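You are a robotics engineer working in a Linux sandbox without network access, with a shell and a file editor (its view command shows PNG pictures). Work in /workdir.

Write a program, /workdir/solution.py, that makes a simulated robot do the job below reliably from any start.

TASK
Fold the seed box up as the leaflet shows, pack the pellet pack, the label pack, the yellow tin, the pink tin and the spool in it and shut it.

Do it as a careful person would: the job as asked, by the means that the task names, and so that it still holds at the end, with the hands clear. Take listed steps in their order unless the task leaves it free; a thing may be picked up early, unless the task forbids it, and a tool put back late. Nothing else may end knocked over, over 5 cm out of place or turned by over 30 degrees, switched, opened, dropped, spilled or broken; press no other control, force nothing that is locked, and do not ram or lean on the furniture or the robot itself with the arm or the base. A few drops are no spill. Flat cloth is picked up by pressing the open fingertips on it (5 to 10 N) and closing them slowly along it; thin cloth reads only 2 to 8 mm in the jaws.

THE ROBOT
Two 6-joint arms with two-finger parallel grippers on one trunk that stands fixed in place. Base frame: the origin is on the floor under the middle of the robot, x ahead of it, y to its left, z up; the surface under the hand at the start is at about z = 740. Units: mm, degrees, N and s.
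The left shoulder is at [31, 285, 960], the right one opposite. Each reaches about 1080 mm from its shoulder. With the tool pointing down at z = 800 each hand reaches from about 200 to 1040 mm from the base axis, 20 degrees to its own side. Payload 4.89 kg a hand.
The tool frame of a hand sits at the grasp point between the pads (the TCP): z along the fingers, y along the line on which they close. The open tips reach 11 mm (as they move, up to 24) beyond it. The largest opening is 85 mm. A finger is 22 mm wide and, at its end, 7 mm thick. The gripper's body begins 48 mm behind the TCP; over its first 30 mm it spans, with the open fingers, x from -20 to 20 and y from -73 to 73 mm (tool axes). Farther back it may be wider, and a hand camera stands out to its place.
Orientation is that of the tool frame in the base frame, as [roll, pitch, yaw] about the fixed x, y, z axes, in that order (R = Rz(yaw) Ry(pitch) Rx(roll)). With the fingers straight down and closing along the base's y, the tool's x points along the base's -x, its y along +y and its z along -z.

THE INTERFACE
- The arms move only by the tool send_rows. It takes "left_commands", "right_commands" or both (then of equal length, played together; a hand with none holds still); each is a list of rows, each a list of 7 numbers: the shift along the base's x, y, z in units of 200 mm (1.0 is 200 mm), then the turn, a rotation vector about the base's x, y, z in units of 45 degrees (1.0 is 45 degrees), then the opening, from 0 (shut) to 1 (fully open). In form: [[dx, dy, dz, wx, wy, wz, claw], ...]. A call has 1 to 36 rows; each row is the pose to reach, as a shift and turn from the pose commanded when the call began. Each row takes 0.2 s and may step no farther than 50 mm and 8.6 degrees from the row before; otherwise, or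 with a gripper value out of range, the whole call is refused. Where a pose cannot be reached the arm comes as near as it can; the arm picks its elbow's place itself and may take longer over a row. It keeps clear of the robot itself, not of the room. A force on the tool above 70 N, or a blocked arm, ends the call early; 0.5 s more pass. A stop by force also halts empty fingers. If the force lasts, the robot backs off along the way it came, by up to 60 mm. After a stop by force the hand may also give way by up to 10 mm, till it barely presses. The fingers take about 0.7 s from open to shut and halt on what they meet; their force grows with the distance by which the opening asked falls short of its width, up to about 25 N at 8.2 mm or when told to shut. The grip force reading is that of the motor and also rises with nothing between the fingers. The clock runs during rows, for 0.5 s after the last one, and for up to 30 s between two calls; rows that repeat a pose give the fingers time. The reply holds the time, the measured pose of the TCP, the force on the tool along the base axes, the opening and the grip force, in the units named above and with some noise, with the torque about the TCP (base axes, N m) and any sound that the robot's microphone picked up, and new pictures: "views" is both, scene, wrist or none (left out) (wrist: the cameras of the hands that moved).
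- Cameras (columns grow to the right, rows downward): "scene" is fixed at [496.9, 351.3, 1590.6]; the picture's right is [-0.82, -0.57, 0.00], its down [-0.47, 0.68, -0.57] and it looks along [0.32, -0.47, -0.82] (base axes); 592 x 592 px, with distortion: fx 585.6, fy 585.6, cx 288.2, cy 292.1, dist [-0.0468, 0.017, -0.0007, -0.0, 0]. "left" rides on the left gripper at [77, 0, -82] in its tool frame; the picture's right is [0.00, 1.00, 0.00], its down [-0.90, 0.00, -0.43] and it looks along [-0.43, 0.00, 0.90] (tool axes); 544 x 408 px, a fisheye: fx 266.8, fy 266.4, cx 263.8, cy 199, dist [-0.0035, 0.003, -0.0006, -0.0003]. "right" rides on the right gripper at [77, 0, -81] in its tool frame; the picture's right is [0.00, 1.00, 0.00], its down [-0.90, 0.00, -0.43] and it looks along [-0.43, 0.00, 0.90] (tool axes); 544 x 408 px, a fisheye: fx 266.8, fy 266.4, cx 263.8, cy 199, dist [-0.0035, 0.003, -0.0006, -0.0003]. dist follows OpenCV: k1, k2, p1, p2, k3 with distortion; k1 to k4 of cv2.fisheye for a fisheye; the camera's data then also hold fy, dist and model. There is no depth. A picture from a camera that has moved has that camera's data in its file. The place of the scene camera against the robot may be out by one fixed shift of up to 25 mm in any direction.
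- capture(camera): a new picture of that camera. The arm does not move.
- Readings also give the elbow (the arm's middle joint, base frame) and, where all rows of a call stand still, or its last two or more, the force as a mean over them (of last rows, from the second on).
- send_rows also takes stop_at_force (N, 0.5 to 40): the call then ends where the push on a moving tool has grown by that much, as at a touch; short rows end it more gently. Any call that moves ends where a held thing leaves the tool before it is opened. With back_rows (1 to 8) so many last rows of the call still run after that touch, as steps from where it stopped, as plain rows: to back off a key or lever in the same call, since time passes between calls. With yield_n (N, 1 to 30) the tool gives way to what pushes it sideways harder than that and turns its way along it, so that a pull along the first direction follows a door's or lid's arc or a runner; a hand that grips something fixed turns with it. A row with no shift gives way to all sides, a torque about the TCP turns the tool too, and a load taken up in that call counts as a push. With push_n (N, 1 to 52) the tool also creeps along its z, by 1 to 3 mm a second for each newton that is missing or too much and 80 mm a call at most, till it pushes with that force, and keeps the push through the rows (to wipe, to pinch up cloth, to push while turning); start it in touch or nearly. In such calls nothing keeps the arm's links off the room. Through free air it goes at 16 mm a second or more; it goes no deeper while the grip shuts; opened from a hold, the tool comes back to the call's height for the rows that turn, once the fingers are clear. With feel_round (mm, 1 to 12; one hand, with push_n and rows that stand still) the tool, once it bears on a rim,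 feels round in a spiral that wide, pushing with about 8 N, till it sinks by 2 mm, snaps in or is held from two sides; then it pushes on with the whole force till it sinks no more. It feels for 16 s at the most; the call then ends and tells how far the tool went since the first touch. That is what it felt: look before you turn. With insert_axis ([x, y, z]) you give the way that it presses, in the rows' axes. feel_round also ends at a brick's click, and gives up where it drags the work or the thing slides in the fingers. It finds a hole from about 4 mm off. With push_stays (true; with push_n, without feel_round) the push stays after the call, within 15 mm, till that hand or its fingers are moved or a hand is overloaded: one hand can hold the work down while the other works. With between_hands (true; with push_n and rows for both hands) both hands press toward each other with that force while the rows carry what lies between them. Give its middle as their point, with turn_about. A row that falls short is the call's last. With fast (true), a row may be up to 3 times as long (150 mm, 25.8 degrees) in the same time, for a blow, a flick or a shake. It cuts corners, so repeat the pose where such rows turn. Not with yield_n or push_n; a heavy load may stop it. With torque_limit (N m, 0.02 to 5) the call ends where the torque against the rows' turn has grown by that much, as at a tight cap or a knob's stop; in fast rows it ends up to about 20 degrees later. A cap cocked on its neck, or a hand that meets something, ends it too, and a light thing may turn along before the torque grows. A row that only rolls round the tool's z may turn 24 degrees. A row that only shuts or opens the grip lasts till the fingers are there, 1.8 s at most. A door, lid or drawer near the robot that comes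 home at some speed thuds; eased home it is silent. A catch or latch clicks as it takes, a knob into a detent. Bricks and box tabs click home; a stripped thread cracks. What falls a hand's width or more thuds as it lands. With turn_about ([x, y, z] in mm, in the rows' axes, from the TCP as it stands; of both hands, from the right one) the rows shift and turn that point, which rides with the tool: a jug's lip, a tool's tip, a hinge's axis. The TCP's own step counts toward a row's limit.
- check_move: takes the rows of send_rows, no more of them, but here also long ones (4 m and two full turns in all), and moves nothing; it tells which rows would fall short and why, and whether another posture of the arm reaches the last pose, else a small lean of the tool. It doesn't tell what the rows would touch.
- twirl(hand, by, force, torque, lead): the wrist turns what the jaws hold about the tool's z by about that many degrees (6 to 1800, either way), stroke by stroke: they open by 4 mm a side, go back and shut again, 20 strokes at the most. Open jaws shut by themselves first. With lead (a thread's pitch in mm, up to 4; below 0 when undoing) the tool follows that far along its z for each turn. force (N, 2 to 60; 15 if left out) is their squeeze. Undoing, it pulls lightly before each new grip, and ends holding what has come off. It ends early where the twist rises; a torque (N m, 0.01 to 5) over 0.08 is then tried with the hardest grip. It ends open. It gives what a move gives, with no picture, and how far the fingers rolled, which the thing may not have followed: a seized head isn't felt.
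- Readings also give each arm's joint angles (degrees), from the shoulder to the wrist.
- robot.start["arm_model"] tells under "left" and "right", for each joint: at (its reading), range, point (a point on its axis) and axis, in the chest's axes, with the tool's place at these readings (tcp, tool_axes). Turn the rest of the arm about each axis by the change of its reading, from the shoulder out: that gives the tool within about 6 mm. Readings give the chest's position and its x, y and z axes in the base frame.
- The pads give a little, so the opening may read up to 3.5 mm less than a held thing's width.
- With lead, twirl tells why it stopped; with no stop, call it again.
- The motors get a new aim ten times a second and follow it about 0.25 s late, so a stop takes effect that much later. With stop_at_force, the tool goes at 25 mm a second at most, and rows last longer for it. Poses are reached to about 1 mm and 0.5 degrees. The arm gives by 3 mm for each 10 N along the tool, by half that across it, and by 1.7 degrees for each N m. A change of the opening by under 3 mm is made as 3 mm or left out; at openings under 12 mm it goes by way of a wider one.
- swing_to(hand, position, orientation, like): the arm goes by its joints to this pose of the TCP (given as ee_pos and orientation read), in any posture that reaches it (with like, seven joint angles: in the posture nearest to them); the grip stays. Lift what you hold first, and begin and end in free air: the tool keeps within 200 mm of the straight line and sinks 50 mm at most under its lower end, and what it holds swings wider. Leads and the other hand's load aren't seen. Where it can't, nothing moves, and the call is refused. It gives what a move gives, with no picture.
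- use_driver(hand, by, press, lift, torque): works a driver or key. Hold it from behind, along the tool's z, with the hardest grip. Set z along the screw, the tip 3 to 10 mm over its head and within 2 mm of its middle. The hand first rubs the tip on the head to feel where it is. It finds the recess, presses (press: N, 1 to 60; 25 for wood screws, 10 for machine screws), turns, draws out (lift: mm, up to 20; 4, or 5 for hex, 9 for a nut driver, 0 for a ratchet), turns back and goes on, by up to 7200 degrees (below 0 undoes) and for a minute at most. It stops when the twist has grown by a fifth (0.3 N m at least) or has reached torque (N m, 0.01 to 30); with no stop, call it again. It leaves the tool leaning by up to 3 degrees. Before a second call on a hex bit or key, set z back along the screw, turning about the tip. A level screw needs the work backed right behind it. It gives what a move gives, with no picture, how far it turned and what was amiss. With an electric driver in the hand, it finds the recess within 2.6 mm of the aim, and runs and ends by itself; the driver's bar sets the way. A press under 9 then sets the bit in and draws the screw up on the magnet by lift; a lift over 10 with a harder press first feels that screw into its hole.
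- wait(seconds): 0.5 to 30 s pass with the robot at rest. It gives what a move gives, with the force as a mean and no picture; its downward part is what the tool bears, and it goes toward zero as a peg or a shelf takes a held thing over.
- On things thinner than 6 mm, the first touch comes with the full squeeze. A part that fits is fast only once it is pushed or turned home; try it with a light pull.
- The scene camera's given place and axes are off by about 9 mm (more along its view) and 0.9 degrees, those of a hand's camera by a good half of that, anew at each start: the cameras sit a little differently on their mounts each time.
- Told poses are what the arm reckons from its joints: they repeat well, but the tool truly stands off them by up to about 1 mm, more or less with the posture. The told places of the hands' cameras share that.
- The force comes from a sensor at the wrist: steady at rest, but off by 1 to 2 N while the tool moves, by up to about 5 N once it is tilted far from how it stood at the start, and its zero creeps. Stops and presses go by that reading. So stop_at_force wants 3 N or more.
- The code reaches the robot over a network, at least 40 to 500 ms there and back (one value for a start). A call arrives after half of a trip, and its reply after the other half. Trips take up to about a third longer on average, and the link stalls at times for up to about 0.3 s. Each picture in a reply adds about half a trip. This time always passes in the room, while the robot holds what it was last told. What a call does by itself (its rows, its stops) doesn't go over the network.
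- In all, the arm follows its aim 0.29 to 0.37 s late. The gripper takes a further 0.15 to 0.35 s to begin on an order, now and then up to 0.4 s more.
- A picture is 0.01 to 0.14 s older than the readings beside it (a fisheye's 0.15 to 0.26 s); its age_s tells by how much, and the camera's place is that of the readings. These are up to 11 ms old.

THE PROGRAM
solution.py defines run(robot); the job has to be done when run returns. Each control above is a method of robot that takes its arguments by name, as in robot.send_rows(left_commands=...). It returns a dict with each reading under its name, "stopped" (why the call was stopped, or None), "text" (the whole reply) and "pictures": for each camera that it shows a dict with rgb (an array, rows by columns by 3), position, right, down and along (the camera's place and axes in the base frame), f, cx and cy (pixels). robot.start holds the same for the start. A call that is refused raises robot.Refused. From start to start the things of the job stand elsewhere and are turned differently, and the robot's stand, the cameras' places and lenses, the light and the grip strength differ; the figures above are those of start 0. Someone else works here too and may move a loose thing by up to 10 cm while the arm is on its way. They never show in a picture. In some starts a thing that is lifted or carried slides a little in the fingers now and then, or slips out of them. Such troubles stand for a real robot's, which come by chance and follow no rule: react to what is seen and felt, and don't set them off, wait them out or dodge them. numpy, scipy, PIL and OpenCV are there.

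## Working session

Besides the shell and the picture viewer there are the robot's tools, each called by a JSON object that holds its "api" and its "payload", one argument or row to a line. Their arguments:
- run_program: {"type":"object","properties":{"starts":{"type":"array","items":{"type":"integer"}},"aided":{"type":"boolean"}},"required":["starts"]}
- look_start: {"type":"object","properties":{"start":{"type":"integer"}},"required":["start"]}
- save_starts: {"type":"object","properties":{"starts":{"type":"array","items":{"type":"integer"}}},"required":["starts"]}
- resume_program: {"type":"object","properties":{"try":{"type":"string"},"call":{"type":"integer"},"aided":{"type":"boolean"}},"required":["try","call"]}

Start 0 reads:
time_s: 0.0
left_ee_pos: [529.8, 183.2, 996.9]
left_orientation: [179.9, 0.1, 180.0]
left_ft_force: [0.0, 0.0, 0.0]
left_moment: [0.0, 0.0, 0.0]
left_gripper_width: 85.1
left_finger_force: 0.0
left_joint angles: [12.0, 5.9, 0.0, 105.6, 111.6, 90.1, 12.1]
left_elbow: [102.0, 403.9, 1383.1]
right_ee_pos: [674.0, -260.5, 1045.8]
right_orientation: [180.0, -0.1, -180.0]
right_ft_force: [0.0, 0.0, 0.0]
right_moment: [0.0, 0.0, 0.0]
right_gripper_width: 85.1
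right_finger_force: 0.0
right_joint angles: [2.4, 18.6, 0.0, 82.4, 100.9, 90.0, 2.3]
right_elbow: [195.0, -407.0, 1363.0]
chest position: [-0.2, -0.1, 959.8]
chest axes: [[1.0, 0.0, 0.0], [0.0, 1.0, 0.0], [0.0, 0.0, 1.0]]
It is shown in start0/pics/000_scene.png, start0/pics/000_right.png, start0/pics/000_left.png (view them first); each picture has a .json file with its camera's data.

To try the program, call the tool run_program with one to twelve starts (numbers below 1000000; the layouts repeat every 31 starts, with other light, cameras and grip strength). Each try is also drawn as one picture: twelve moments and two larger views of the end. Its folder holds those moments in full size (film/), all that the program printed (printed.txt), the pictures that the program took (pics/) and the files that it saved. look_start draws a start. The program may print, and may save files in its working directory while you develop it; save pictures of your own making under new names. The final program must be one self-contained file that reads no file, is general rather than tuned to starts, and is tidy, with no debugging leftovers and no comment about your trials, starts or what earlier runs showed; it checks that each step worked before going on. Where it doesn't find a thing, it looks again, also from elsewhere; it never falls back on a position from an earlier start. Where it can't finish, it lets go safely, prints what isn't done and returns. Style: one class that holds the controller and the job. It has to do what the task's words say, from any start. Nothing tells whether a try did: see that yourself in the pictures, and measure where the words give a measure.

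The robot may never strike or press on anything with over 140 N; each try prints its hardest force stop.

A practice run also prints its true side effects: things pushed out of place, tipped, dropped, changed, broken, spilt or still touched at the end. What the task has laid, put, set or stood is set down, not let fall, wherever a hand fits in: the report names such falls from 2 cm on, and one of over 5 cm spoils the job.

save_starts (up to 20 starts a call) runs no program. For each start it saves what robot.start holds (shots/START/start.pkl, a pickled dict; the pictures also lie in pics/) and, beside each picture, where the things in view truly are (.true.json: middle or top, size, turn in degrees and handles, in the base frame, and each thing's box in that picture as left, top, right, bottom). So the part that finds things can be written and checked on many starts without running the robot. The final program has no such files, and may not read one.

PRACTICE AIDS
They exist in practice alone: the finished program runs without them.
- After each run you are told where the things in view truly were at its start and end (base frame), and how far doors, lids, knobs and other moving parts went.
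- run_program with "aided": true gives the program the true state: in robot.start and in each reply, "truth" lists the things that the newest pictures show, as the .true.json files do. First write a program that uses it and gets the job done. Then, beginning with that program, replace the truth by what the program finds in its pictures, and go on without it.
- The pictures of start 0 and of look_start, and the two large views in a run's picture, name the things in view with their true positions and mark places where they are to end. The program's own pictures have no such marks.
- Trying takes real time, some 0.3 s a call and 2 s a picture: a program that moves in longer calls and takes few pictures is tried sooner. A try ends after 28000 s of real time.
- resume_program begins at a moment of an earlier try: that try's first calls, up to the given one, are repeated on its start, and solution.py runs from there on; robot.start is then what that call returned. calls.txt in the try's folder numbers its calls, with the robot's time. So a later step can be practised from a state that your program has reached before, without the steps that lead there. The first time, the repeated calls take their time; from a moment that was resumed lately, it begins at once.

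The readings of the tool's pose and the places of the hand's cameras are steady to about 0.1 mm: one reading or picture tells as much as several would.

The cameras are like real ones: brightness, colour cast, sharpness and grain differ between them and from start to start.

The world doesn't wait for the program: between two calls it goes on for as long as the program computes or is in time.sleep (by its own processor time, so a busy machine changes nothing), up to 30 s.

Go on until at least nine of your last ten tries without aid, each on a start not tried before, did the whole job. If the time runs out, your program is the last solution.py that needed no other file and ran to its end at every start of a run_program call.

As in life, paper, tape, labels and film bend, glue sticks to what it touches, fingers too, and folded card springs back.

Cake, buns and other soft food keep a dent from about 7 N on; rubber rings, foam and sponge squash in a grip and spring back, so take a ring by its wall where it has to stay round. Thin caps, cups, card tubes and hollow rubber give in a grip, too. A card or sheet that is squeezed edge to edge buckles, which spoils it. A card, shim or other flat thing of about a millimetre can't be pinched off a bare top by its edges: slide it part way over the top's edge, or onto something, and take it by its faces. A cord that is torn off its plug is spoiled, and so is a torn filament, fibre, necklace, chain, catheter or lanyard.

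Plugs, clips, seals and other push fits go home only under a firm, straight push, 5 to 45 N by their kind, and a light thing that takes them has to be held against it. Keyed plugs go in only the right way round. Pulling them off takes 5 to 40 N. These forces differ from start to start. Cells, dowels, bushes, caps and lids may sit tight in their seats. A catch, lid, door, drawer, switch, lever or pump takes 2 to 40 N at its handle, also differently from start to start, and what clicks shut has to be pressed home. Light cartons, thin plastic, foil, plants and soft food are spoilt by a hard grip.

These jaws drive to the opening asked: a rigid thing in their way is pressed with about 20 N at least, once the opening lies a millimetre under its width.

```bash
cd /workdir; ls -laR . | head -50; cat start0/pics/*.json; nproc; free -g; python3 --version
```

```text
.:
total 16
drwxr-xr-x  4 agent agent 4096 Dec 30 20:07 .
drwxr-xr-x 22 root  root  4096 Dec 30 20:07 ..
drwxr-xr-x  2 agent agent 4096 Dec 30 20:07 pics
drwxr-xr-x  3 agent agent 4096 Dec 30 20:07 start0

./pics:
total 8
drwxr-xr-x 2 agent agent 4096 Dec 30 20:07 .
drwxr-xr-x 4 agent agent 4096 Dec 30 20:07 ..

./start0:
total 12
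drwxr-xr-x 3 agent agent 4096 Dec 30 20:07 .
drwxr-xr-x 4 agent agent 4096 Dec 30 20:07 ..
drwxr-xr-x 2 agent agent 4096 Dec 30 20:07 pics

./start0/pics:
total 1216
drwxr-xr-x 2 agent agent   4096 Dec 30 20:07 .
drwxr-xr-x 3 agent agent   4096 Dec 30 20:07 ..
-rw-r--r-- 1 agent agent    270 Jan  1  1970 000_left.json
-rw-r--r-- 1 agent agent 346289 Jan  1  1970 000_left.png
-rw-r--r-- 1 agent agent    272 Jan  1  1970 000_right.json
-rw-r--r-- 1 agent agent 298226 Jan  1  1970 000_right.png
-rw-r--r-- 1 agent agent    271 Jan  1  1970 000_scene.json
-rw-r--r-- 1 agent agent 573480 Jan  1  1970 000_scene.png
{"position": [453.4, 183.4, 1078.7], "right": [-0.0004, 1.0, 0.0004], "down": [0.9022, 0.0003, 0.4312], "along": [0.4312, 0.0005, -0.9022], "f": 266.8, "cx": 263.8, "cy": 199.0, "fy": 266.4, "dist": [-0.0035, 0.003, -0.0006, -0.0003], "model": "fisheye", "age_s": 0.164}{"position": [596.4, -259.5, 1127.9], "right": [0.0002, 1.0, -0.0008], "down": [0.9036, 0.0002, 0.4285], "along": [0.4285, -0.0008, -0.9036], "f": 266.8, "cx": 263.8, "cy": 199.0, "fy": 266.4, "dist": [-0.0035, 0.003, -0.0006, -0.0003], "model": "fisheye", "age_s": 0.155}{"position": [496.9, 351.3, 1590.6], "right": [-0.824, -0.5666, 0.0], "down": [-0.466, 0.6778, -0.5687], "along": [0.3222, -0.4687, -0.8225], "f": 585.6, "cx": 288.2, "cy": 292.1, "fy": 585.6, "dist": [-0.0468, 0.017, -0.0007, -0.0, 0], "model": "radial", "age_s": 0.091}2
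               total        used        free      shared  buff/cache   available
Mem:               3           0           3           0           0           3
Swap:              0           0           0
Python 3.13.15
```

View /workdir/start0/pics/000_scene.png

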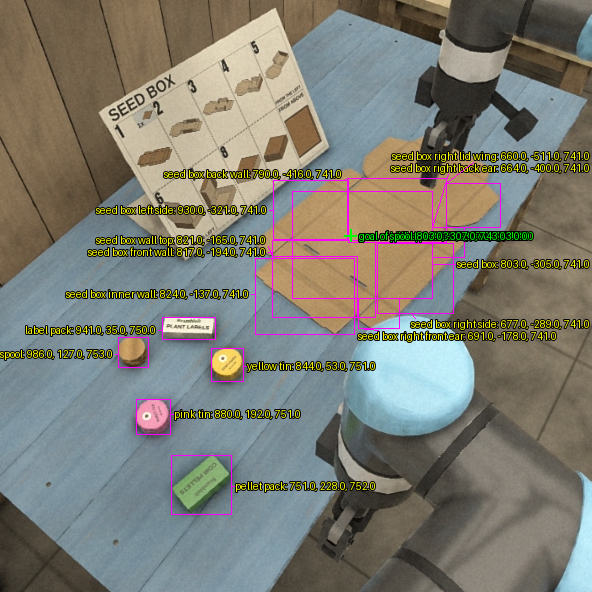

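View /workdir/start0/pics/000_right.png

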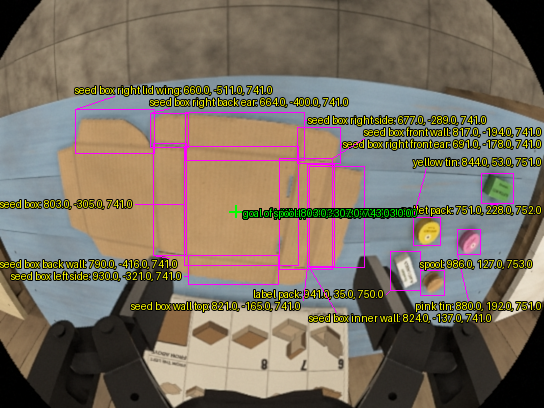

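View /workdir/start0/pics/000_left.png

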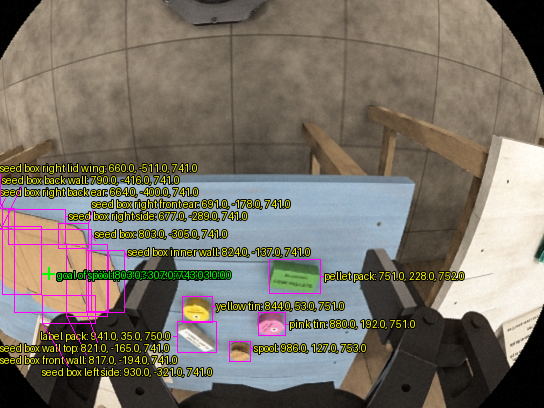

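{"api": "save_starts", "payload": {
  "starts": [0,1,2,3,4,5,6,7,8,9,10,11,12,13,14,15]
}}

```text
shots/0: start.pkl, pics/000_scene.true.json, pics/000_right.true.json, pics/000_left.true.json
shots/1: start.pkl, pics/000_scene.true.json, pics/000_right.true.json, pics/000_left.true.json
shots/2: start.pkl, pics/000_scene.true.json, pics/000_right.true.json, pics/000_left.true.json
shots/3: start.pkl, pics/000_scene.true.json, pics/000_right.true.json, pics/000_left.true.json
shots/4: start.pkl, pics/000_scene.true.json, pics/000_right.true.json, pics/000_left.true.json
shots/5: start.pkl, pics/000_scene.true.json, pics/000_right.true.json, pics/000_left.true.json
shots/6: start.pkl, pics/000_scene.true.json, pics/000_right.true.json, pics/000_left.true.json
shots/7: start.pkl, pics/000_scene.true.json, pics/000_right.true.json, pics/000_left.true.json
shots/8: start.pkl, pics/000_scene.true.json, pics/000_right.true.json, pics/000_left.true.json
shots/9: start.pkl, pics/000_scene.true.json, pics/000_right.true.json, pics/000_left.true.json
shots/10: start.pkl, pics/000_scene.true.json, pics/000_right.true.json, pics/000_left.true.json
shots/11: start.pkl, pics/000_scene.true.json, pics/000_right.true.json, pics/000_left.true.json
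shots/12: start.pkl, pics/000_scene.true.json, pics/000_right.true.json, pics/000_left.true.json
shots/13: start.pkl, pics/000_scene.true.json, pics/000_right.true.json, pics/000_left.true.json
shots/14: start.pkl, pics/000_scene.true.json, pics/000_right.true.json, pics/000_left.true.json
shots/15: start.pkl, pics/000_scene.true.json, pics/000_right.true.json, pics/000_left.true.json
```

{"api": "save_starts", "payload": {
  "starts": [16,17,18,19,20,21,22,23,24,25,26,27,28,29,30]
}}

```text
shots/16: start.pkl, pics/000_scene.true.json, pics/000_right.true.json, pics/000_left.true.json
shots/17: start.pkl, pics/000_scene.true.json, pics/000_right.true.json, pics/000_left.true.json
shots/18: start.pkl, pics/000_scene.true.json, pics/000_right.true.json, pics/000_left.true.json
shots/19: start.pkl, pics/000_scene.true.json, pics/000_right.true.json, pics/000_left.true.json
shots/20: start.pkl, pics/000_scene.true.json, pics/000_right.true.json, pics/000_left.true.json
shots/21: start.pkl, pics/000_scene.true.json, pics/000_right.true.json, pics/000_left.true.json
shots/22: start.pkl, pics/000_scene.true.json, pics/000_right.true.json, pics/000_left.true.json
shots/23: start.pkl, pics/000_scene.true.json, pics/000_right.true.json, pics/000_left.true.json
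shots/24: start.pkl, pics/000_scene.true.json, pics/000_right.true.json, pics/000_left.true.json
shots/25: start.pkl, pics/000_scene.true.json, pics/000_right.true.json, pics/000_left.true.json
shots/26: start.pkl, pics/000_scene.true.json, pics/000_right.true.json, pics/000_left.true.json
shots/27: start.pkl, pics/000_scene.true.json, pics/000_right.true.json, pics/000_left.true.json
shots/28: start.pkl, pics/000_scene.true.json, pics/000_right.true.json, pics/000_left.true.json
shots/29: start.pkl, pics/000_scene.true.json, pics/000_right.true.json, pics/000_left.true.json
shots/30: start.pkl, pics/000_scene.true.json, pics/000_right.true.json, pics/000_left.true.json
```

```bash
cd /workdir; ls -la shots/0 shots/0/pics; cat shots/0/pics/000_scene.true.json; python3 -c "
import pickle
d=pickle.load(open('shots/0/start.pkl','rb'))
for k,v in d.items():
    if k=='pictures':
        for c,p in v.items(): print(c,{kk:(vv.shape if kk=='rgb' else vv) for kk,vv in p.items()})
    else: print(k,repr(v))
"
```

```text
shots/0:
total 2348
drwxr-xr-x  3 agent agent    4096 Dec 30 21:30 .
drwxr-xr-x 33 agent agent    4096 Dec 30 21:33 ..
drwxr-xr-x  2 agent agent    4096 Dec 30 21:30 pics
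-rw-r--r--  1 agent agent 2388045 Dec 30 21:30 start.pkl

shots/0/pics:
total 1208
drwxr-xr-x 2 agent agent   4096 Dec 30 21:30 .
drwxr-xr-x 3 agent agent   4096 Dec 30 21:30 ..
-rw-r--r-- 1 agent agent    270 Jan  1  1970 000_left.json
-rw-r--r-- 1 agent agent 340385 Jan  1  1970 000_left.png
-rw-r--r-- 1 agent agent   3190 Jan  1  1970 000_left.true.json
-rw-r--r-- 1 agent agent    272 Jan  1  1970 000_right.json
-rw-r--r-- 1 agent agent 278241 Jan  1  1970 000_right.png
-rw-r--r-- 1 agent agent   3208 Jan  1  1970 000_right.true.json
-rw-r--r-- 1 agent agent    271 Jan  1  1970 000_scene.json
-rw-r--r-- 1 agent agent 578314 Jan  1  1970 000_scene.png
-rw-r--r-- 1 agent agent   3209 Jan  1  1970 000_scene.true.json
{"time_s": 0.0, "things": [{"name": "seed box", "centre": [803.0, -305.0, 741.0], "size": [203.0, 173.0, 3.0], "yaw": 173.0, "tilt": 0, "foot_top_z": [740.0, 743.0], "box": [292, 191, 432, 298]}, {"name": "pellet pack", "centre": [751.0, 228.0, 752.0], "size": [75.0, 40.0, 24.0], "yaw": 78.0, "tilt": 0, "foot_top_z": [740.0, 764.0], "box": [171, 455, 231, 514]}, {"name": "seed box inside", "top": [803.0, -307.0, 743.0], "size": [176.0, 136.0], "yaw": 173.0}, {"name": "label pack", "centre": [941.0, 35.0, 750.0], "size": [85.0, 30.0, 20.0], "yaw": -147.0, "tilt": 0, "foot_top_z": [740.0, 760.0], "box": [162, 317, 215, 339]}, {"name": "yellow tin", "centre": [844.0, 53.0, 751.0], "size": [50.0, 50.0, 22.0], "yaw": -93.0, "tilt": 0, "foot_top_z": [740.0, 762.0], "box": [211, 348, 243, 381]}, {"name": "pink tin", "centre": [880.0, 192.0, 751.0], "size": [50.0, 50.0, 22.0], "yaw": -31.0, "tilt": 0, "foot_top_z": [740.0, 762.0], "box": [136, 399, 170, 434]}, {"name": "spool", "centre": [986.0, 127.0, 753.0], "size": [44.0, 44.0, 26.0], "yaw": 134.0, "tilt": 0, "foot_top_z":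 [740.0, 766.0], "box": [118, 337, 148, 367]}, {"name": "seed box right side", "centre": [677.0, -289.0, 741.0], "moves": "turns", "axis": [0.12, 0.99, 0.0], "pivot": [703.0, -292.0, 741.0], "now": 0.0, "shut_open": [90.0, 0.0], "box": [377, 243, 453, 313]}, {"name": "seed box right front ear", "centre": [691.0, -178.0, 741.0], "handles": [[698.0, -156.0, 741.0]], "moves": "turns", "axis": [0.99, -0.12, 0.0], "pivot": [687.0, -207.0, 741.0], "now": -0.0, "shut_open": [90.0, 0.0], "box": [358, 298, 399, 328]}, {"name": "seed box right back ear", "centre": [664.0, -400.0, 741.0], "handles": [[665.0, -423.0, 741.0]], "moves": "turns", "axis": [-0.99, 0.12, 0.0], "pivot": [666.0, -372.0, 741.0], "now": 0.0, "shut_open": [90.0, 0.0], "box": [432, 227, 464, 257]}, {"name": "seed box front wall", "centre": [817.0, -194.0, 741.0], "moves": "turns", "axis": [0.99, -0.12, 0.0], "pivot": [814.0, -219.0, 741.0], "now": -0.0, "shut_open": [90.0, 0.0], "box": [272, 240, 375, 317]}, {"name": "seed box wall top", "centre": [821.0, -165.0, 741.0], "moves": "turns", "axis": [0.99, -0.12, 0.0], "pivot": [820.0, -168.0, 741.0], "now": -0.0, "shut_open": [90.0, 0.0], "box": [272, 256, 357, 317]}, {"name": "seed box back wall", "centre": [790.0, -416.0, 741.0], "moves": "turns", "axis": [-0.99, 0.12, 0.0], "pivot": [793.0, -391.0, 741.0], "now": -0.0, "shut_open": [90.0, 0.0], "box": [348, 178, 446, 242]}, {"name": "seed box inner wall", "centre": [824.0, -137.0, 741.0], "handles": [[826.0, -120.0, 741.0]], "moves": "turns", "axis": [0.99, -0.12, 0.0], "pivot": [821.0, -162.0, 741.0], "now": -0.0, "shut_open": [90.0, 0.0], "box": [255, 258, 354, 334]}, {"name": "seed box right lid wing", "centre": [660.0, -511.0, 741.0], "handles": [[643.0, -521.0, 741.0]], "moves": "turns", "axis": [0.12, 0.99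, 0.0], "pivot": [680.0, -511.0, 741.0], "now": 0.0, "shut_open": [90.0, 0.0], "box": [446, 183, 500, 227]}, {"name": "seed box left side", "centre": [930.0, -321.0, 741.0], "moves": "turns", "axis": [-0.12, -0.99, 0.0], "pivot": [904.0, -318.0, 741.0], "now": 0.0, "shut_open": [90.0, 0.0], "box": [273, 180, 347, 239]}]}stopped None
text 'time_s: 0.0\nleft_ee_pos: [529.8, 183.2, 996.9]\nleft_orientation: [179.9, 0.1, 180.0]\nleft_ft_force: [0.0, 0.0, 0.0]\nleft_moment: [0.0, 0.0, 0.0]\nleft_gripper_width: 85.1\nleft_finger_force: 0.0\nleft_joint angles: [12.0, 5.9, 0.0, 105.6, 111.6, 90.1, 12.1]\nleft_elbow: [102.0, 403.9, 1383.1]\nright_ee_pos: [674.0, -260.5, 1045.8]\nright_orientation: [180.0, -0.1, -180.0]\nright_ft_force: [0.0, 0.0, 0.0]\nright_moment: [0.0, 0.0, 0.0]\nright_gripper_width: 85.1\nright_finger_force: 0.0\nright_joint angles: [2.4, 18.6, 0.0, 82.4, 100.9, 90.0, 2.3]\nright_elbow: [195.0, -407.0, 1363.0]\nchest position: [-0.2, -0.1, 959.8]\nchest axes: [[1.0, 0.0, 0.0], [0.0, 1.0, 0.0], [0.0, 0.0, 1.0]]'
time_s 0.0
left_ee_pos [529.8, 183.2, 996.9]
left_orientation [179.9, 0.1, 180.0]
left_ft_force [0.0, 0.0, 0.0]
left_moment [0.0, 0.0, 0.0]
left_gripper_width 85.1
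left_finger_force 0.0
left_joint angles [12.0, 5.9, 0.0, 105.6, 111.6, 90.1, 12.1]
left_elbow [102.0, 403.9, 1383.1]
right_ee_pos [674.0, -260.5, 1045.8]
right_orientation [180.0, -0.1, -180.0]
right_ft_force [0.0, 0.0, 0.0]
right_moment [0.0, 0.0, 0.0]
right_gripper_width 85.1
right_finger_force 0.0
right_joint angles [2.4, 18.6, 0.0, 82.4, 100.9, 90.0, 2.3]
right_elbow [195.0, -407.0, 1363.0]
chest position [-0.2, -0.1, 959.8]
chest axes [[1.0, 0.0, 0.0], [0.0, 1.0, 0.0], [0.0, 0.0, 1.0]]
scene {'position': array([ 496.9,  351.3, 1590.6]), 'right': array([-0.824 , -0.5666,  0.    ]), 'down': array([-0.466 ,  0.6778, -0.5687]), 'along': array([ 0.3222, -0.4687, -0.8225]), 'f': 585.6, 'cx': 288.2, 'cy': 292.1, 'fy': 585.6, 'dist': array([-0.0468,  0.017 , -0.0007, -0.    ,  0.    ]), 'model': 'radial', 'age_s': 0.091, 'rgb': (592, 592, 3)}
right {'position': array([ 596.4, -259.5, 1127.9]), 'right': array([ 2.e-04,  1.e+00, -8.e-04]), 'down': array([9.036e-01, 2.000e-04, 4.285e-01]), 'along': array([ 4.285e-01, -8.000e-04, -9.036e-01]), 'f': 266.8, 'cx': 263.8, 'cy': 199.0, 'fy': 266.4, 'dist': array([-0.0035,  0.003 , -0.0006, -0.0003]), 'model': 'fisheye', 'age_s': 0.155, 'rgb': (408, 544, 3)}
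left {'position': array([ 453.4,  183.4, 1078.7]), 'right': array([-4.e-04,  1.e+00,  4.e-04]), 'down': array([9.022e-01, 3.000e-04, 4.312e-01]), 'along': array([ 4.312e-01,  5.000e-04, -9.022e-01]), 'f': 266.8, 'cx': 263.8, 'cy': 199.0, 'fy': 266.4, 'dist': array([-0.0035,  0.003 , -0.0006, -0.0003]), 'model': 'fisheye', 'age_s': 0.164, 'rgb': (408, 544, 3)}
arm_model {'left': {'at': [12.03, 5.94, 0.0, 105.59, 111.59, 90.08, 12.08], 'range': [[-170.0, 170.0], [-95.0, 112.0], [0.0, 0.0], [2.0, 164.0], [-66.0, 273.0], [-170.0, 170.0], [-175.0, 175.0]], 'point': [[60.0, 420.0, 0.0], [31.2, 285.0, 0.0], [31.2, 285.0, 0.0], [101.6, 404.0, 422.7], [458.2, 328.0, 278.9], [431.7, 203.8, 278.9], [529.7, 183.1, 179.0]], 'axis': [[0.0, 0.0, -1.0], [0.2084, 0.978, 0.0], [0.0, 0.0, 0.0], [0.2084, 0.978, 0.0], [-0.2084, -0.978, 0.0], [0.978, -0.2084, 0.0011], [-0.0013, -0.0011, 1.0]], 'slides': [False, False, False, False, False, False, False], 'tcp': [529.9, 183.2, 36.9], 'tool_axes': [[-1.0, -0.0008, -0.0013], [-0.0008, 1.0, 0.0011], [0.0013, 0.0011, -1.0]]}, 'right': {'at': [2.36, 18.62, 0.0, 82.38, 100.91, 89.99, 2.34], 'range': [[-170.0, 170.0], [-95.0, 112.0], [0.0, 0.0], [2.0, 164.0], [-66.0, 273.0], [-170.0, 170.0], [-175.0, 175.0]], 'point': [[60.0, -420.0, 0.0], [54.3, -282.1, 0.0], [54.3, -282.1, 0.0], [195.3, -407.4, 402.8], [579.7, -391.5, 328.0], [574.5, -264.7, 328.0], [674.3, -260.5, 227.8]], 'axis': [[0.0, 0.0, 1.0], [-0.0412, 0.9991, 0.0], [0.0, 0.0, 0.0], [-0.0412, 0.9991, 0.0], [0.0412, -0.9991, 0.0], [-0.9991, -0.0412, 0.0016], [-0.0016, 0.0002, -1.0]], 'slides': [False, False, False, False, False, False, False], 'tcp': [674.0, -260.5, 85.8], 'tool_axes': [[-1.0, -0.0004, 0.0016], [-0.0004, 1.0, 0.0002], [-0.0016, 0.0002, -1.0]]}}
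```

```bash
cd /workdir; python3 -c "
import json,numpy as np
from PIL import Image
for s in range(31):
    th={}
    for c in ['scene','left','right']:
        for t in json.load(open(f'shots/{s}/pics/000_{c}.true.json'))['things']: th[t['name']]=t
    b=th['seed box']
    print(s,b['centre'],b['size'],b['yaw'],[ (n[:6],th[n]['centre'][:2],th[n]['size'],th[n]['yaw']) for n in th if not n.startswith('seed box')])
ims=[Image.open(f'shots/{s}/pics/000_scene.png').resize((394,394)) for s in range(31)]
for k in range(2):
    W=Image.new('RGB',(394*4,394*4))
    for i,im in enumerate(ims[k*16:k*16+16]): W.paste(im,((i%4)*394,(i//4)*394))
    W.save(f'm{k}.png')
im=Image.open('shots/0/pics/000_scene.png').crop((90,0,340,250)).resize((1250,1250),Image.LANCZOS); im.save('leaf.png')
"
```

```text
0 [803.0, -305.0, 741.0] [203.0, 173.0, 3.0] 173.0 [('pellet', [751.0, 228.0], [75.0, 40.0, 24.0], 78.0), ('label ', [941.0, 35.0], [85.0, 30.0, 20.0], -147.0), ('yellow', [844.0, 53.0], [50.0, 50.0, 22.0], -93.0), ('pink t', [880.0, 192.0], [50.0, 50.0, 22.0], -31.0), ('spool', [986.0, 127.0], [44.0, 44.0, 26.0], 134.0)]
1 [771.0, -304.0, 741.0] [203.0, 173.0, 3.0] -170.0 [('pellet', [960.0, 47.0], [75.0, 40.0, 24.0], -111.0), ('label ', [886.0, 170.0], [85.0, 30.0, 20.0], -152.0), ('yellow', [672.0, 41.0], [50.0, 50.0, 22.0], 16.0), ('pink t', [753.0, 91.0], [50.0, 50.0, 22.0], -79.0), ('spool', [852.0, -29.0], [44.0, 44.0, 26.0], -108.0)]
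2 [739.0, -177.0, 741.0] [203.0, 173.0, 3.0] 177.0 [('pellet', [976.0, 115.0], [75.0, 40.0, 24.0], 122.0), ('label ', [700.0, 213.0], [85.0, 30.0, 20.0], -35.0), ('yellow', [806.0, 182.0], [50.0, 50.0, 22.0], -148.0), ('pink t', [881.0, 71.0], [50.0, 50.0, 22.0], 39.0), ('spool', [928.0, 275.0], [44.0, 44.0, 26.0], -121.0)]
3 [781.0, -228.0, 741.0] [203.0, 173.0, 3.0] -166.0 [('pellet', [944.0, 17.0], [75.0, 40.0, 24.0], 134.0), ('label ', [792.0, 249.0], [85.0, 30.0, 20.0], -158.0), ('yellow', [691.0, 73.0], [50.0, 50.0, 22.0], -17.0), ('pink t', [819.0, 65.0], [50.0, 50.0, 22.0], -41.0), ('spool', [912.0, 165.0], [44.0, 44.0, 26.0], -112.0)]
4 [744.0, -279.0, 741.0] [203.0, 173.0, 3.0] -176.0 [('pellet', [668.0, -15.0], [75.0, 40.0, 24.0], -64.0), ('label ', [980.0, 30.0], [85.0, 30.0, 20.0], 39.0), ('yellow', [883.0, -47.0], [50.0, 50.0, 22.0], 22.0), ('pink t', [762.0, 42.0], [50.0, 50.0, 22.0], -124.0), ('spool', [741.0, 207.0], [44.0, 44.0, 26.0], -145.0)]
5 [823.0, -167.0, 741.0] [203.0, 173.0, 3.0] -162.0 [('pellet', [982.0, 23.0], [75.0, 40.0, 24.0], -57.0), ('label ', [741.0, 36.0], [85.0, 30.0, 20.0], -171.0), ('yellow', [768.0, 131.0], [50.0, 50.0, 22.0], -117.0), ('pink t', [923.0, 220.0], [50.0, 50.0, 22.0], -86.0), ('spool', [852.0, 175.0], [44.0, 44.0, 26.0], 156.0)]
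6 [807.0, -219.0, 741.0] [203.0, 173.0, 3.0] 162.0 [('pellet', [970.0, 6.0], [75.0, 40.0, 24.0], 111.0), ('label ', [1006.0, 227.0], [85.0, 30.0, 20.0], -28.0), ('yellow', [766.0, 65.0], [50.0, 50.0, 22.0], 27.0), ('pink t', [861.0, 234.0], [50.0, 50.0, 22.0], 85.0), ('spool', [863.0, 71.0], [44.0, 44.0, 26.0], 34.0)]
7 [738.0, -172.0, 741.0] [203.0, 173.0, 3.0] 158.0 [('pellet', [793.0, 98.0], [75.0, 40.0, 24.0], -55.0), ('label ', [914.0, 144.0], [85.0, 30.0, 20.0], -55.0), ('yellow', [947.0, -34.0], [50.0, 50.0, 22.0], 114.0), ('pink t', [769.0, 220.0], [50.0, 50.0, 22.0], 179.0), ('spool', [695.0, 106.0], [44.0, 44.0, 26.0], 165.0)]
8 [802.0, -141.0, 741.0] [203.0, 173.0, 3.0] -177.0 [('pellet', [635.0, 17.0], [75.0, 40.0, 24.0], -171.0), ('label ', [806.0, 192.0], [85.0, 30.0, 20.0], 17.0), ('yellow', [668.0, 204.0], [50.0, 50.0, 22.0], 99.0), ('pink t', [931.0, 175.0], [50.0, 50.0, 22.0], -73.0), ('spool', [1038.0, 201.0], [44.0, 44.0, 26.0], 36.0)]
9 [752.0, -245.0, 741.0] [203.0, 173.0, 3.0] 173.0 [('pellet', [655.0, 28.0], [75.0, 40.0, 24.0], -159.0), ('label ', [860.0, 242.0], [85.0, 30.0, 20.0], 96.0), ('yellow', [898.0, 75.0], [50.0, 50.0, 22.0], -42.0), ('pink t', [952.0, -24.0], [50.0, 50.0, 22.0], 1.0), ('spool', [638.0, 169.0], [44.0, 44.0, 26.0], 156.0)]
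10 [811.0, -219.0, 741.0] [203.0, 173.0, 3.0] -176.0 [('pellet', [809.0, 80.0], [75.0, 40.0, 24.0], -169.0), ('label ', [893.0, 165.0], [85.0, 30.0, 20.0], 152.0), ('yellow', [694.0, 239.0], [50.0, 50.0, 22.0], 22.0), ('pink t', [659.0, 35.0], [50.0, 50.0, 22.0], 125.0), ('spool', [850.0, 263.0], [44.0, 44.0, 26.0], -145.0)]
11 [846.0, -133.0, 741.0] [203.0, 173.0, 3.0] 158.0 [('pellet', [713.0, 182.0], [75.0, 40.0, 24.0], -41.0), ('label ', [937.0, 287.0], [85.0, 30.0, 20.0], -86.0), ('yellow', [869.0, 324.0], [50.0, 50.0, 22.0], 114.0), ('pink t', [791.0, 291.0], [50.0, 50.0, 22.0], 82.0), ('spool', [895.0, 158.0], [44.0, 44.0, 26.0], 21.0)]
12 [734.0, -289.0, 741.0] [203.0, 173.0, 3.0] 168.0 [('pellet', [855.0, 35.0], [75.0, 40.0, 24.0], -15.0), ('label ', [694.0, 192.0], [85.0, 30.0, 20.0], -121.0), ('yellow', [717.0, -10.0], [50.0, 50.0, 22.0], -137.0), ('pink t', [900.0, 142.0], [50.0, 50.0, 22.0], -179.0), ('spool', [696.0, 69.0], [44.0, 44.0, 26.0], 13.0)]
13 [799.0, -248.0, 741.0] [203.0, 173.0, 3.0] 166.0 [('pellet', [909.0, 201.0], [75.0, 40.0, 24.0], 92.0), ('label ', [995.0, 11.0], [85.0, 30.0, 20.0], -75.0), ('yellow', [824.0, 179.0], [50.0, 50.0, 22.0], 67.0), ('pink t', [791.0, 17.0], [50.0, 50.0, 22.0], -174.0), ('spool', [657.0, -18.0], [44.0, 44.0, 26.0], -102.0)]
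14 [790.0, -265.0, 741.0] [203.0, 173.0, 3.0] 159.0 [('pellet', [708.0, 14.0], [75.0, 40.0, 24.0], 87.0), ('label ', [923.0, 95.0], [85.0, 30.0, 20.0], -101.0), ('yellow', [828.0, 139.0], [50.0, 50.0, 22.0], -97.0), ('pink t', [816.0, 54.0], [50.0, 50.0, 22.0], -13.0), ('spool', [856.0, 275.0], [44.0, 44.0, 26.0], 21.0)]
15 [756.0, -291.0, 741.0] [203.0, 173.0, 3.0] 161.0 [('pellet', [766.0, 197.0], [75.0, 40.0, 24.0], 130.0), ('label ', [934.0, 8.0], [85.0, 30.0, 20.0], -6.0), ('yellow', [737.0, 82.0], [50.0, 50.0, 22.0], -47.0), ('pink t', [838.0, -19.0], [50.0, 50.0, 22.0], 175.0), ('spool', [650.0, 155.0], [44.0, 44.0, 26.0], -26.0)]
16 [810.0, -233.0, 741.0] [203.0, 173.0, 3.0] 172.0 [('pellet', [944.0, 91.0], [75.0, 40.0, 24.0], 174.0), ('label ', [805.0, 77.0], [85.0, 30.0, 20.0], 102.0), ('yellow', [641.0, 38.0], [50.0, 50.0, 22.0], 128.0), ('pink t', [668.0, 126.0], [50.0, 50.0, 22.0], 106.0), ('spool', [833.0, 232.0], [44.0, 44.0, 26.0], -177.0)]
17 [751.0, -67.0, 741.0] [203.0, 173.0, 3.0] 171.0 [('pellet', [914.0, 153.0], [75.0, 40.0, 24.0], -20.0), ('label ', [805.0, 197.0], [85.0, 30.0, 20.0], 147.0), ('yellow', [689.0, 196.0], [50.0, 50.0, 22.0], -173.0), ('pink t', [741.0, 416.0], [50.0, 50.0, 22.0], 17.0), ('spool', [892.0, 298.0], [44.0, 44.0, 26.0], 12.0)]
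18 [776.0, -158.0, 741.0] [203.0, 173.0, 3.0] 179.0 [('pellet', [830.0, 189.0], [75.0, 40.0, 24.0], -130.0), ('label ', [652.0, 338.0], [85.0, 30.0, 20.0], 66.0), ('yellow', [726.0, 146.0], [50.0, 50.0, 22.0], -21.0), ('pink t', [867.0, 94.0], [50.0, 50.0, 22.0], 3.0), ('spool', [762.0, 295.0], [44.0, 44.0, 26.0], 96.0)]
19 [845.0, -137.0, 741.0] [203.0, 173.0, 3.0] 163.0 [('pellet', [811.0, 149.0], [75.0, 40.0, 24.0], 105.0), ('label ', [719.0, 161.0], [85.0, 30.0, 20.0], 130.0), ('yellow', [914.0, 317.0], [50.0, 50.0, 22.0], -77.0), ('pink t', [739.0, 269.0], [50.0, 50.0, 22.0], -123.0), ('spool', [752.0, 348.0], [44.0, 44.0, 26.0], -159.0)]
20 [773.0, 12.0, 741.0] [203.0, 173.0, 3.0] -150.0 [('pellet', [692.0, 247.0], [75.0, 40.0, 24.0], -169.0), ('label ', [881.0, 265.0], [85.0, 30.0, 20.0], 39.0), ('yellow', [666.0, 353.0], [50.0, 50.0, 22.0], 147.0), ('pink t', [888.0, 363.0], [50.0, 50.0, 22.0], 99.0), ('spool', [786.0, 322.0], [44.0, 44.0, 26.0], -3.0)]
21 [761.0, -228.0, 741.0] [203.0, 173.0, 3.0] 157.0 [('pellet', [823.0, 139.0], [75.0, 40.0, 24.0], 145.0), ('label ', [980.0, 4.0], [85.0, 30.0, 20.0], -160.0), ('yellow', [821.0, 312.0], [50.0, 50.0, 22.0], -136.0), ('pink t', [727.0, 118.0], [50.0, 50.0, 22.0], 18.0), ('spool', [949.0, 144.0], [44.0, 44.0, 26.0], -83.0)]
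22 [871.0, -252.0, 741.0] [203.0, 173.0, 3.0] 154.0 [('pellet', [747.0, 260.0], [75.0, 40.0, 24.0], 39.0), ('label ', [823.0, 77.0], [85.0, 30.0, 20.0], 62.0), ('yellow', [928.0, 76.0], [50.0, 50.0, 22.0], 32.0), ('pink t', [862.0, 183.0], [50.0, 50.0, 22.0], -97.0), ('spool', [697.0, 29.0], [44.0, 44.0, 26.0], 172.0)]
23 [775.0, -268.0, 741.0] [203.0, 173.0, 3.0] 152.0 [('pellet', [834.0, 173.0], [75.0, 40.0, 24.0], -150.0), ('label ', [974.0, -14.0], [85.0, 30.0, 20.0], -71.0), ('yellow', [975.0, 149.0], [50.0, 50.0, 22.0], -139.0), ('pink t', [795.0, 23.0], [50.0, 50.0, 22.0], -131.0), ('spool', [882.0, 57.0], [44.0, 44.0, 26.0], -98.0)]
24 [820.0, -201.0, 741.0] [203.0, 173.0, 3.0] -176.0 [('pellet', [906.0, 216.0], [75.0, 40.0, 24.0], -98.0), ('label ', [752.0, 227.0], [85.0, 30.0, 20.0], -116.0), ('yellow', [984.0, 22.0], [50.0, 50.0, 22.0], 83.0), ('pink t', [796.0, 83.0], [50.0, 50.0, 22.0], -75.0), ('spool', [918.0, 95.0], [44.0, 44.0, 26.0], -26.0)]
25 [827.0, -211.0, 741.0] [203.0, 173.0, 3.0] -164.0 [('pellet', [936.0, 61.0], [75.0, 40.0, 24.0], -113.0), ('label ', [820.0, 123.0], [85.0, 30.0, 20.0], -28.0), ('yellow', [653.0, -71.0], [50.0, 50.0, 22.0], 9.0), ('pink t', [707.0, 38.0], [50.0, 50.0, 22.0], -99.0), ('spool', [637.0, 145.0], [44.0, 44.0, 26.0], -4.0)]
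26 [801.0, -132.0, 741.0] [203.0, 173.0, 3.0] 178.0 [('pellet', [803.0, 160.0], [75.0, 40.0, 24.0], -43.0), ('label ', [730.0, 284.0], [85.0, 30.0, 20.0], -52.0), ('yellow', [659.0, 118.0], [50.0, 50.0, 22.0], 124.0), ('pink t', [937.0, 242.0], [50.0, 50.0, 22.0], 47.0), ('spool', [858.0, 318.0], [44.0, 44.0, 26.0], -112.0)]
27 [763.0, -250.0, 741.0] [203.0, 173.0, 3.0] -152.0 [('pellet', [932.0, -21.0], [75.0, 40.0, 24.0], 163.0), ('label ', [682.0, 118.0], [85.0, 30.0, 20.0], -86.0), ('yellow', [792.0, 58.0], [50.0, 50.0, 22.0], -32.0), ('pink t', [668.0, 16.0], [50.0, 50.0, 22.0], -3.0), ('spool', [927.0, 187.0], [44.0, 44.0, 26.0], -101.0)]
28 [783.0, -248.0, 741.0] [203.0, 173.0, 3.0] -3.0 [('pellet', [832.0, 256.0], [75.0, 40.0, 24.0], 177.0), ('label ', [918.0, 345.0], [85.0, 30.0, 20.0], -140.0), ('yellow', [696.0, 207.0], [50.0, 50.0, 22.0], -90.0), ('pink t', [774.0, 166.0], [50.0, 50.0, 22.0], 44.0), ('spool', [920.0, 150.0], [44.0, 44.0, 26.0], -22.0)]
29 [799.0, -173.0, 741.0] [203.0, 173.0, 3.0] -165.0 [('pellet', [968.0, 160.0], [75.0, 40.0, 24.0], 40.0), ('label ', [813.0, 251.0], [85.0, 30.0, 20.0], 131.0), ('yellow', [765.0, 111.0], [50.0, 50.0, 22.0], 8.0), ('pink t', [982.0, 254.0], [50.0, 50.0, 22.0], 135.0), ('spool', [651.0, 236.0], [44.0, 44.0, 26.0], 144.0)]
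30 [812.0, -103.0, 741.0] [203.0, 173.0, 3.0] -166.0 [('pellet', [933.0, 203.0], [75.0, 40.0, 24.0], 102.0), ('label ', [717.0, 365.0], [85.0, 30.0, 20.0], 103.0), ('yellow', [844.0, 268.0], [50.0, 50.0, 22.0], 46.0), ('pink t', [1039.0, 223.0], [50.0, 50.0, 22.0], -128.0), ('spool', [727.0, 157.0], [44.0, 44.0, 26.0], -93.0)]
```

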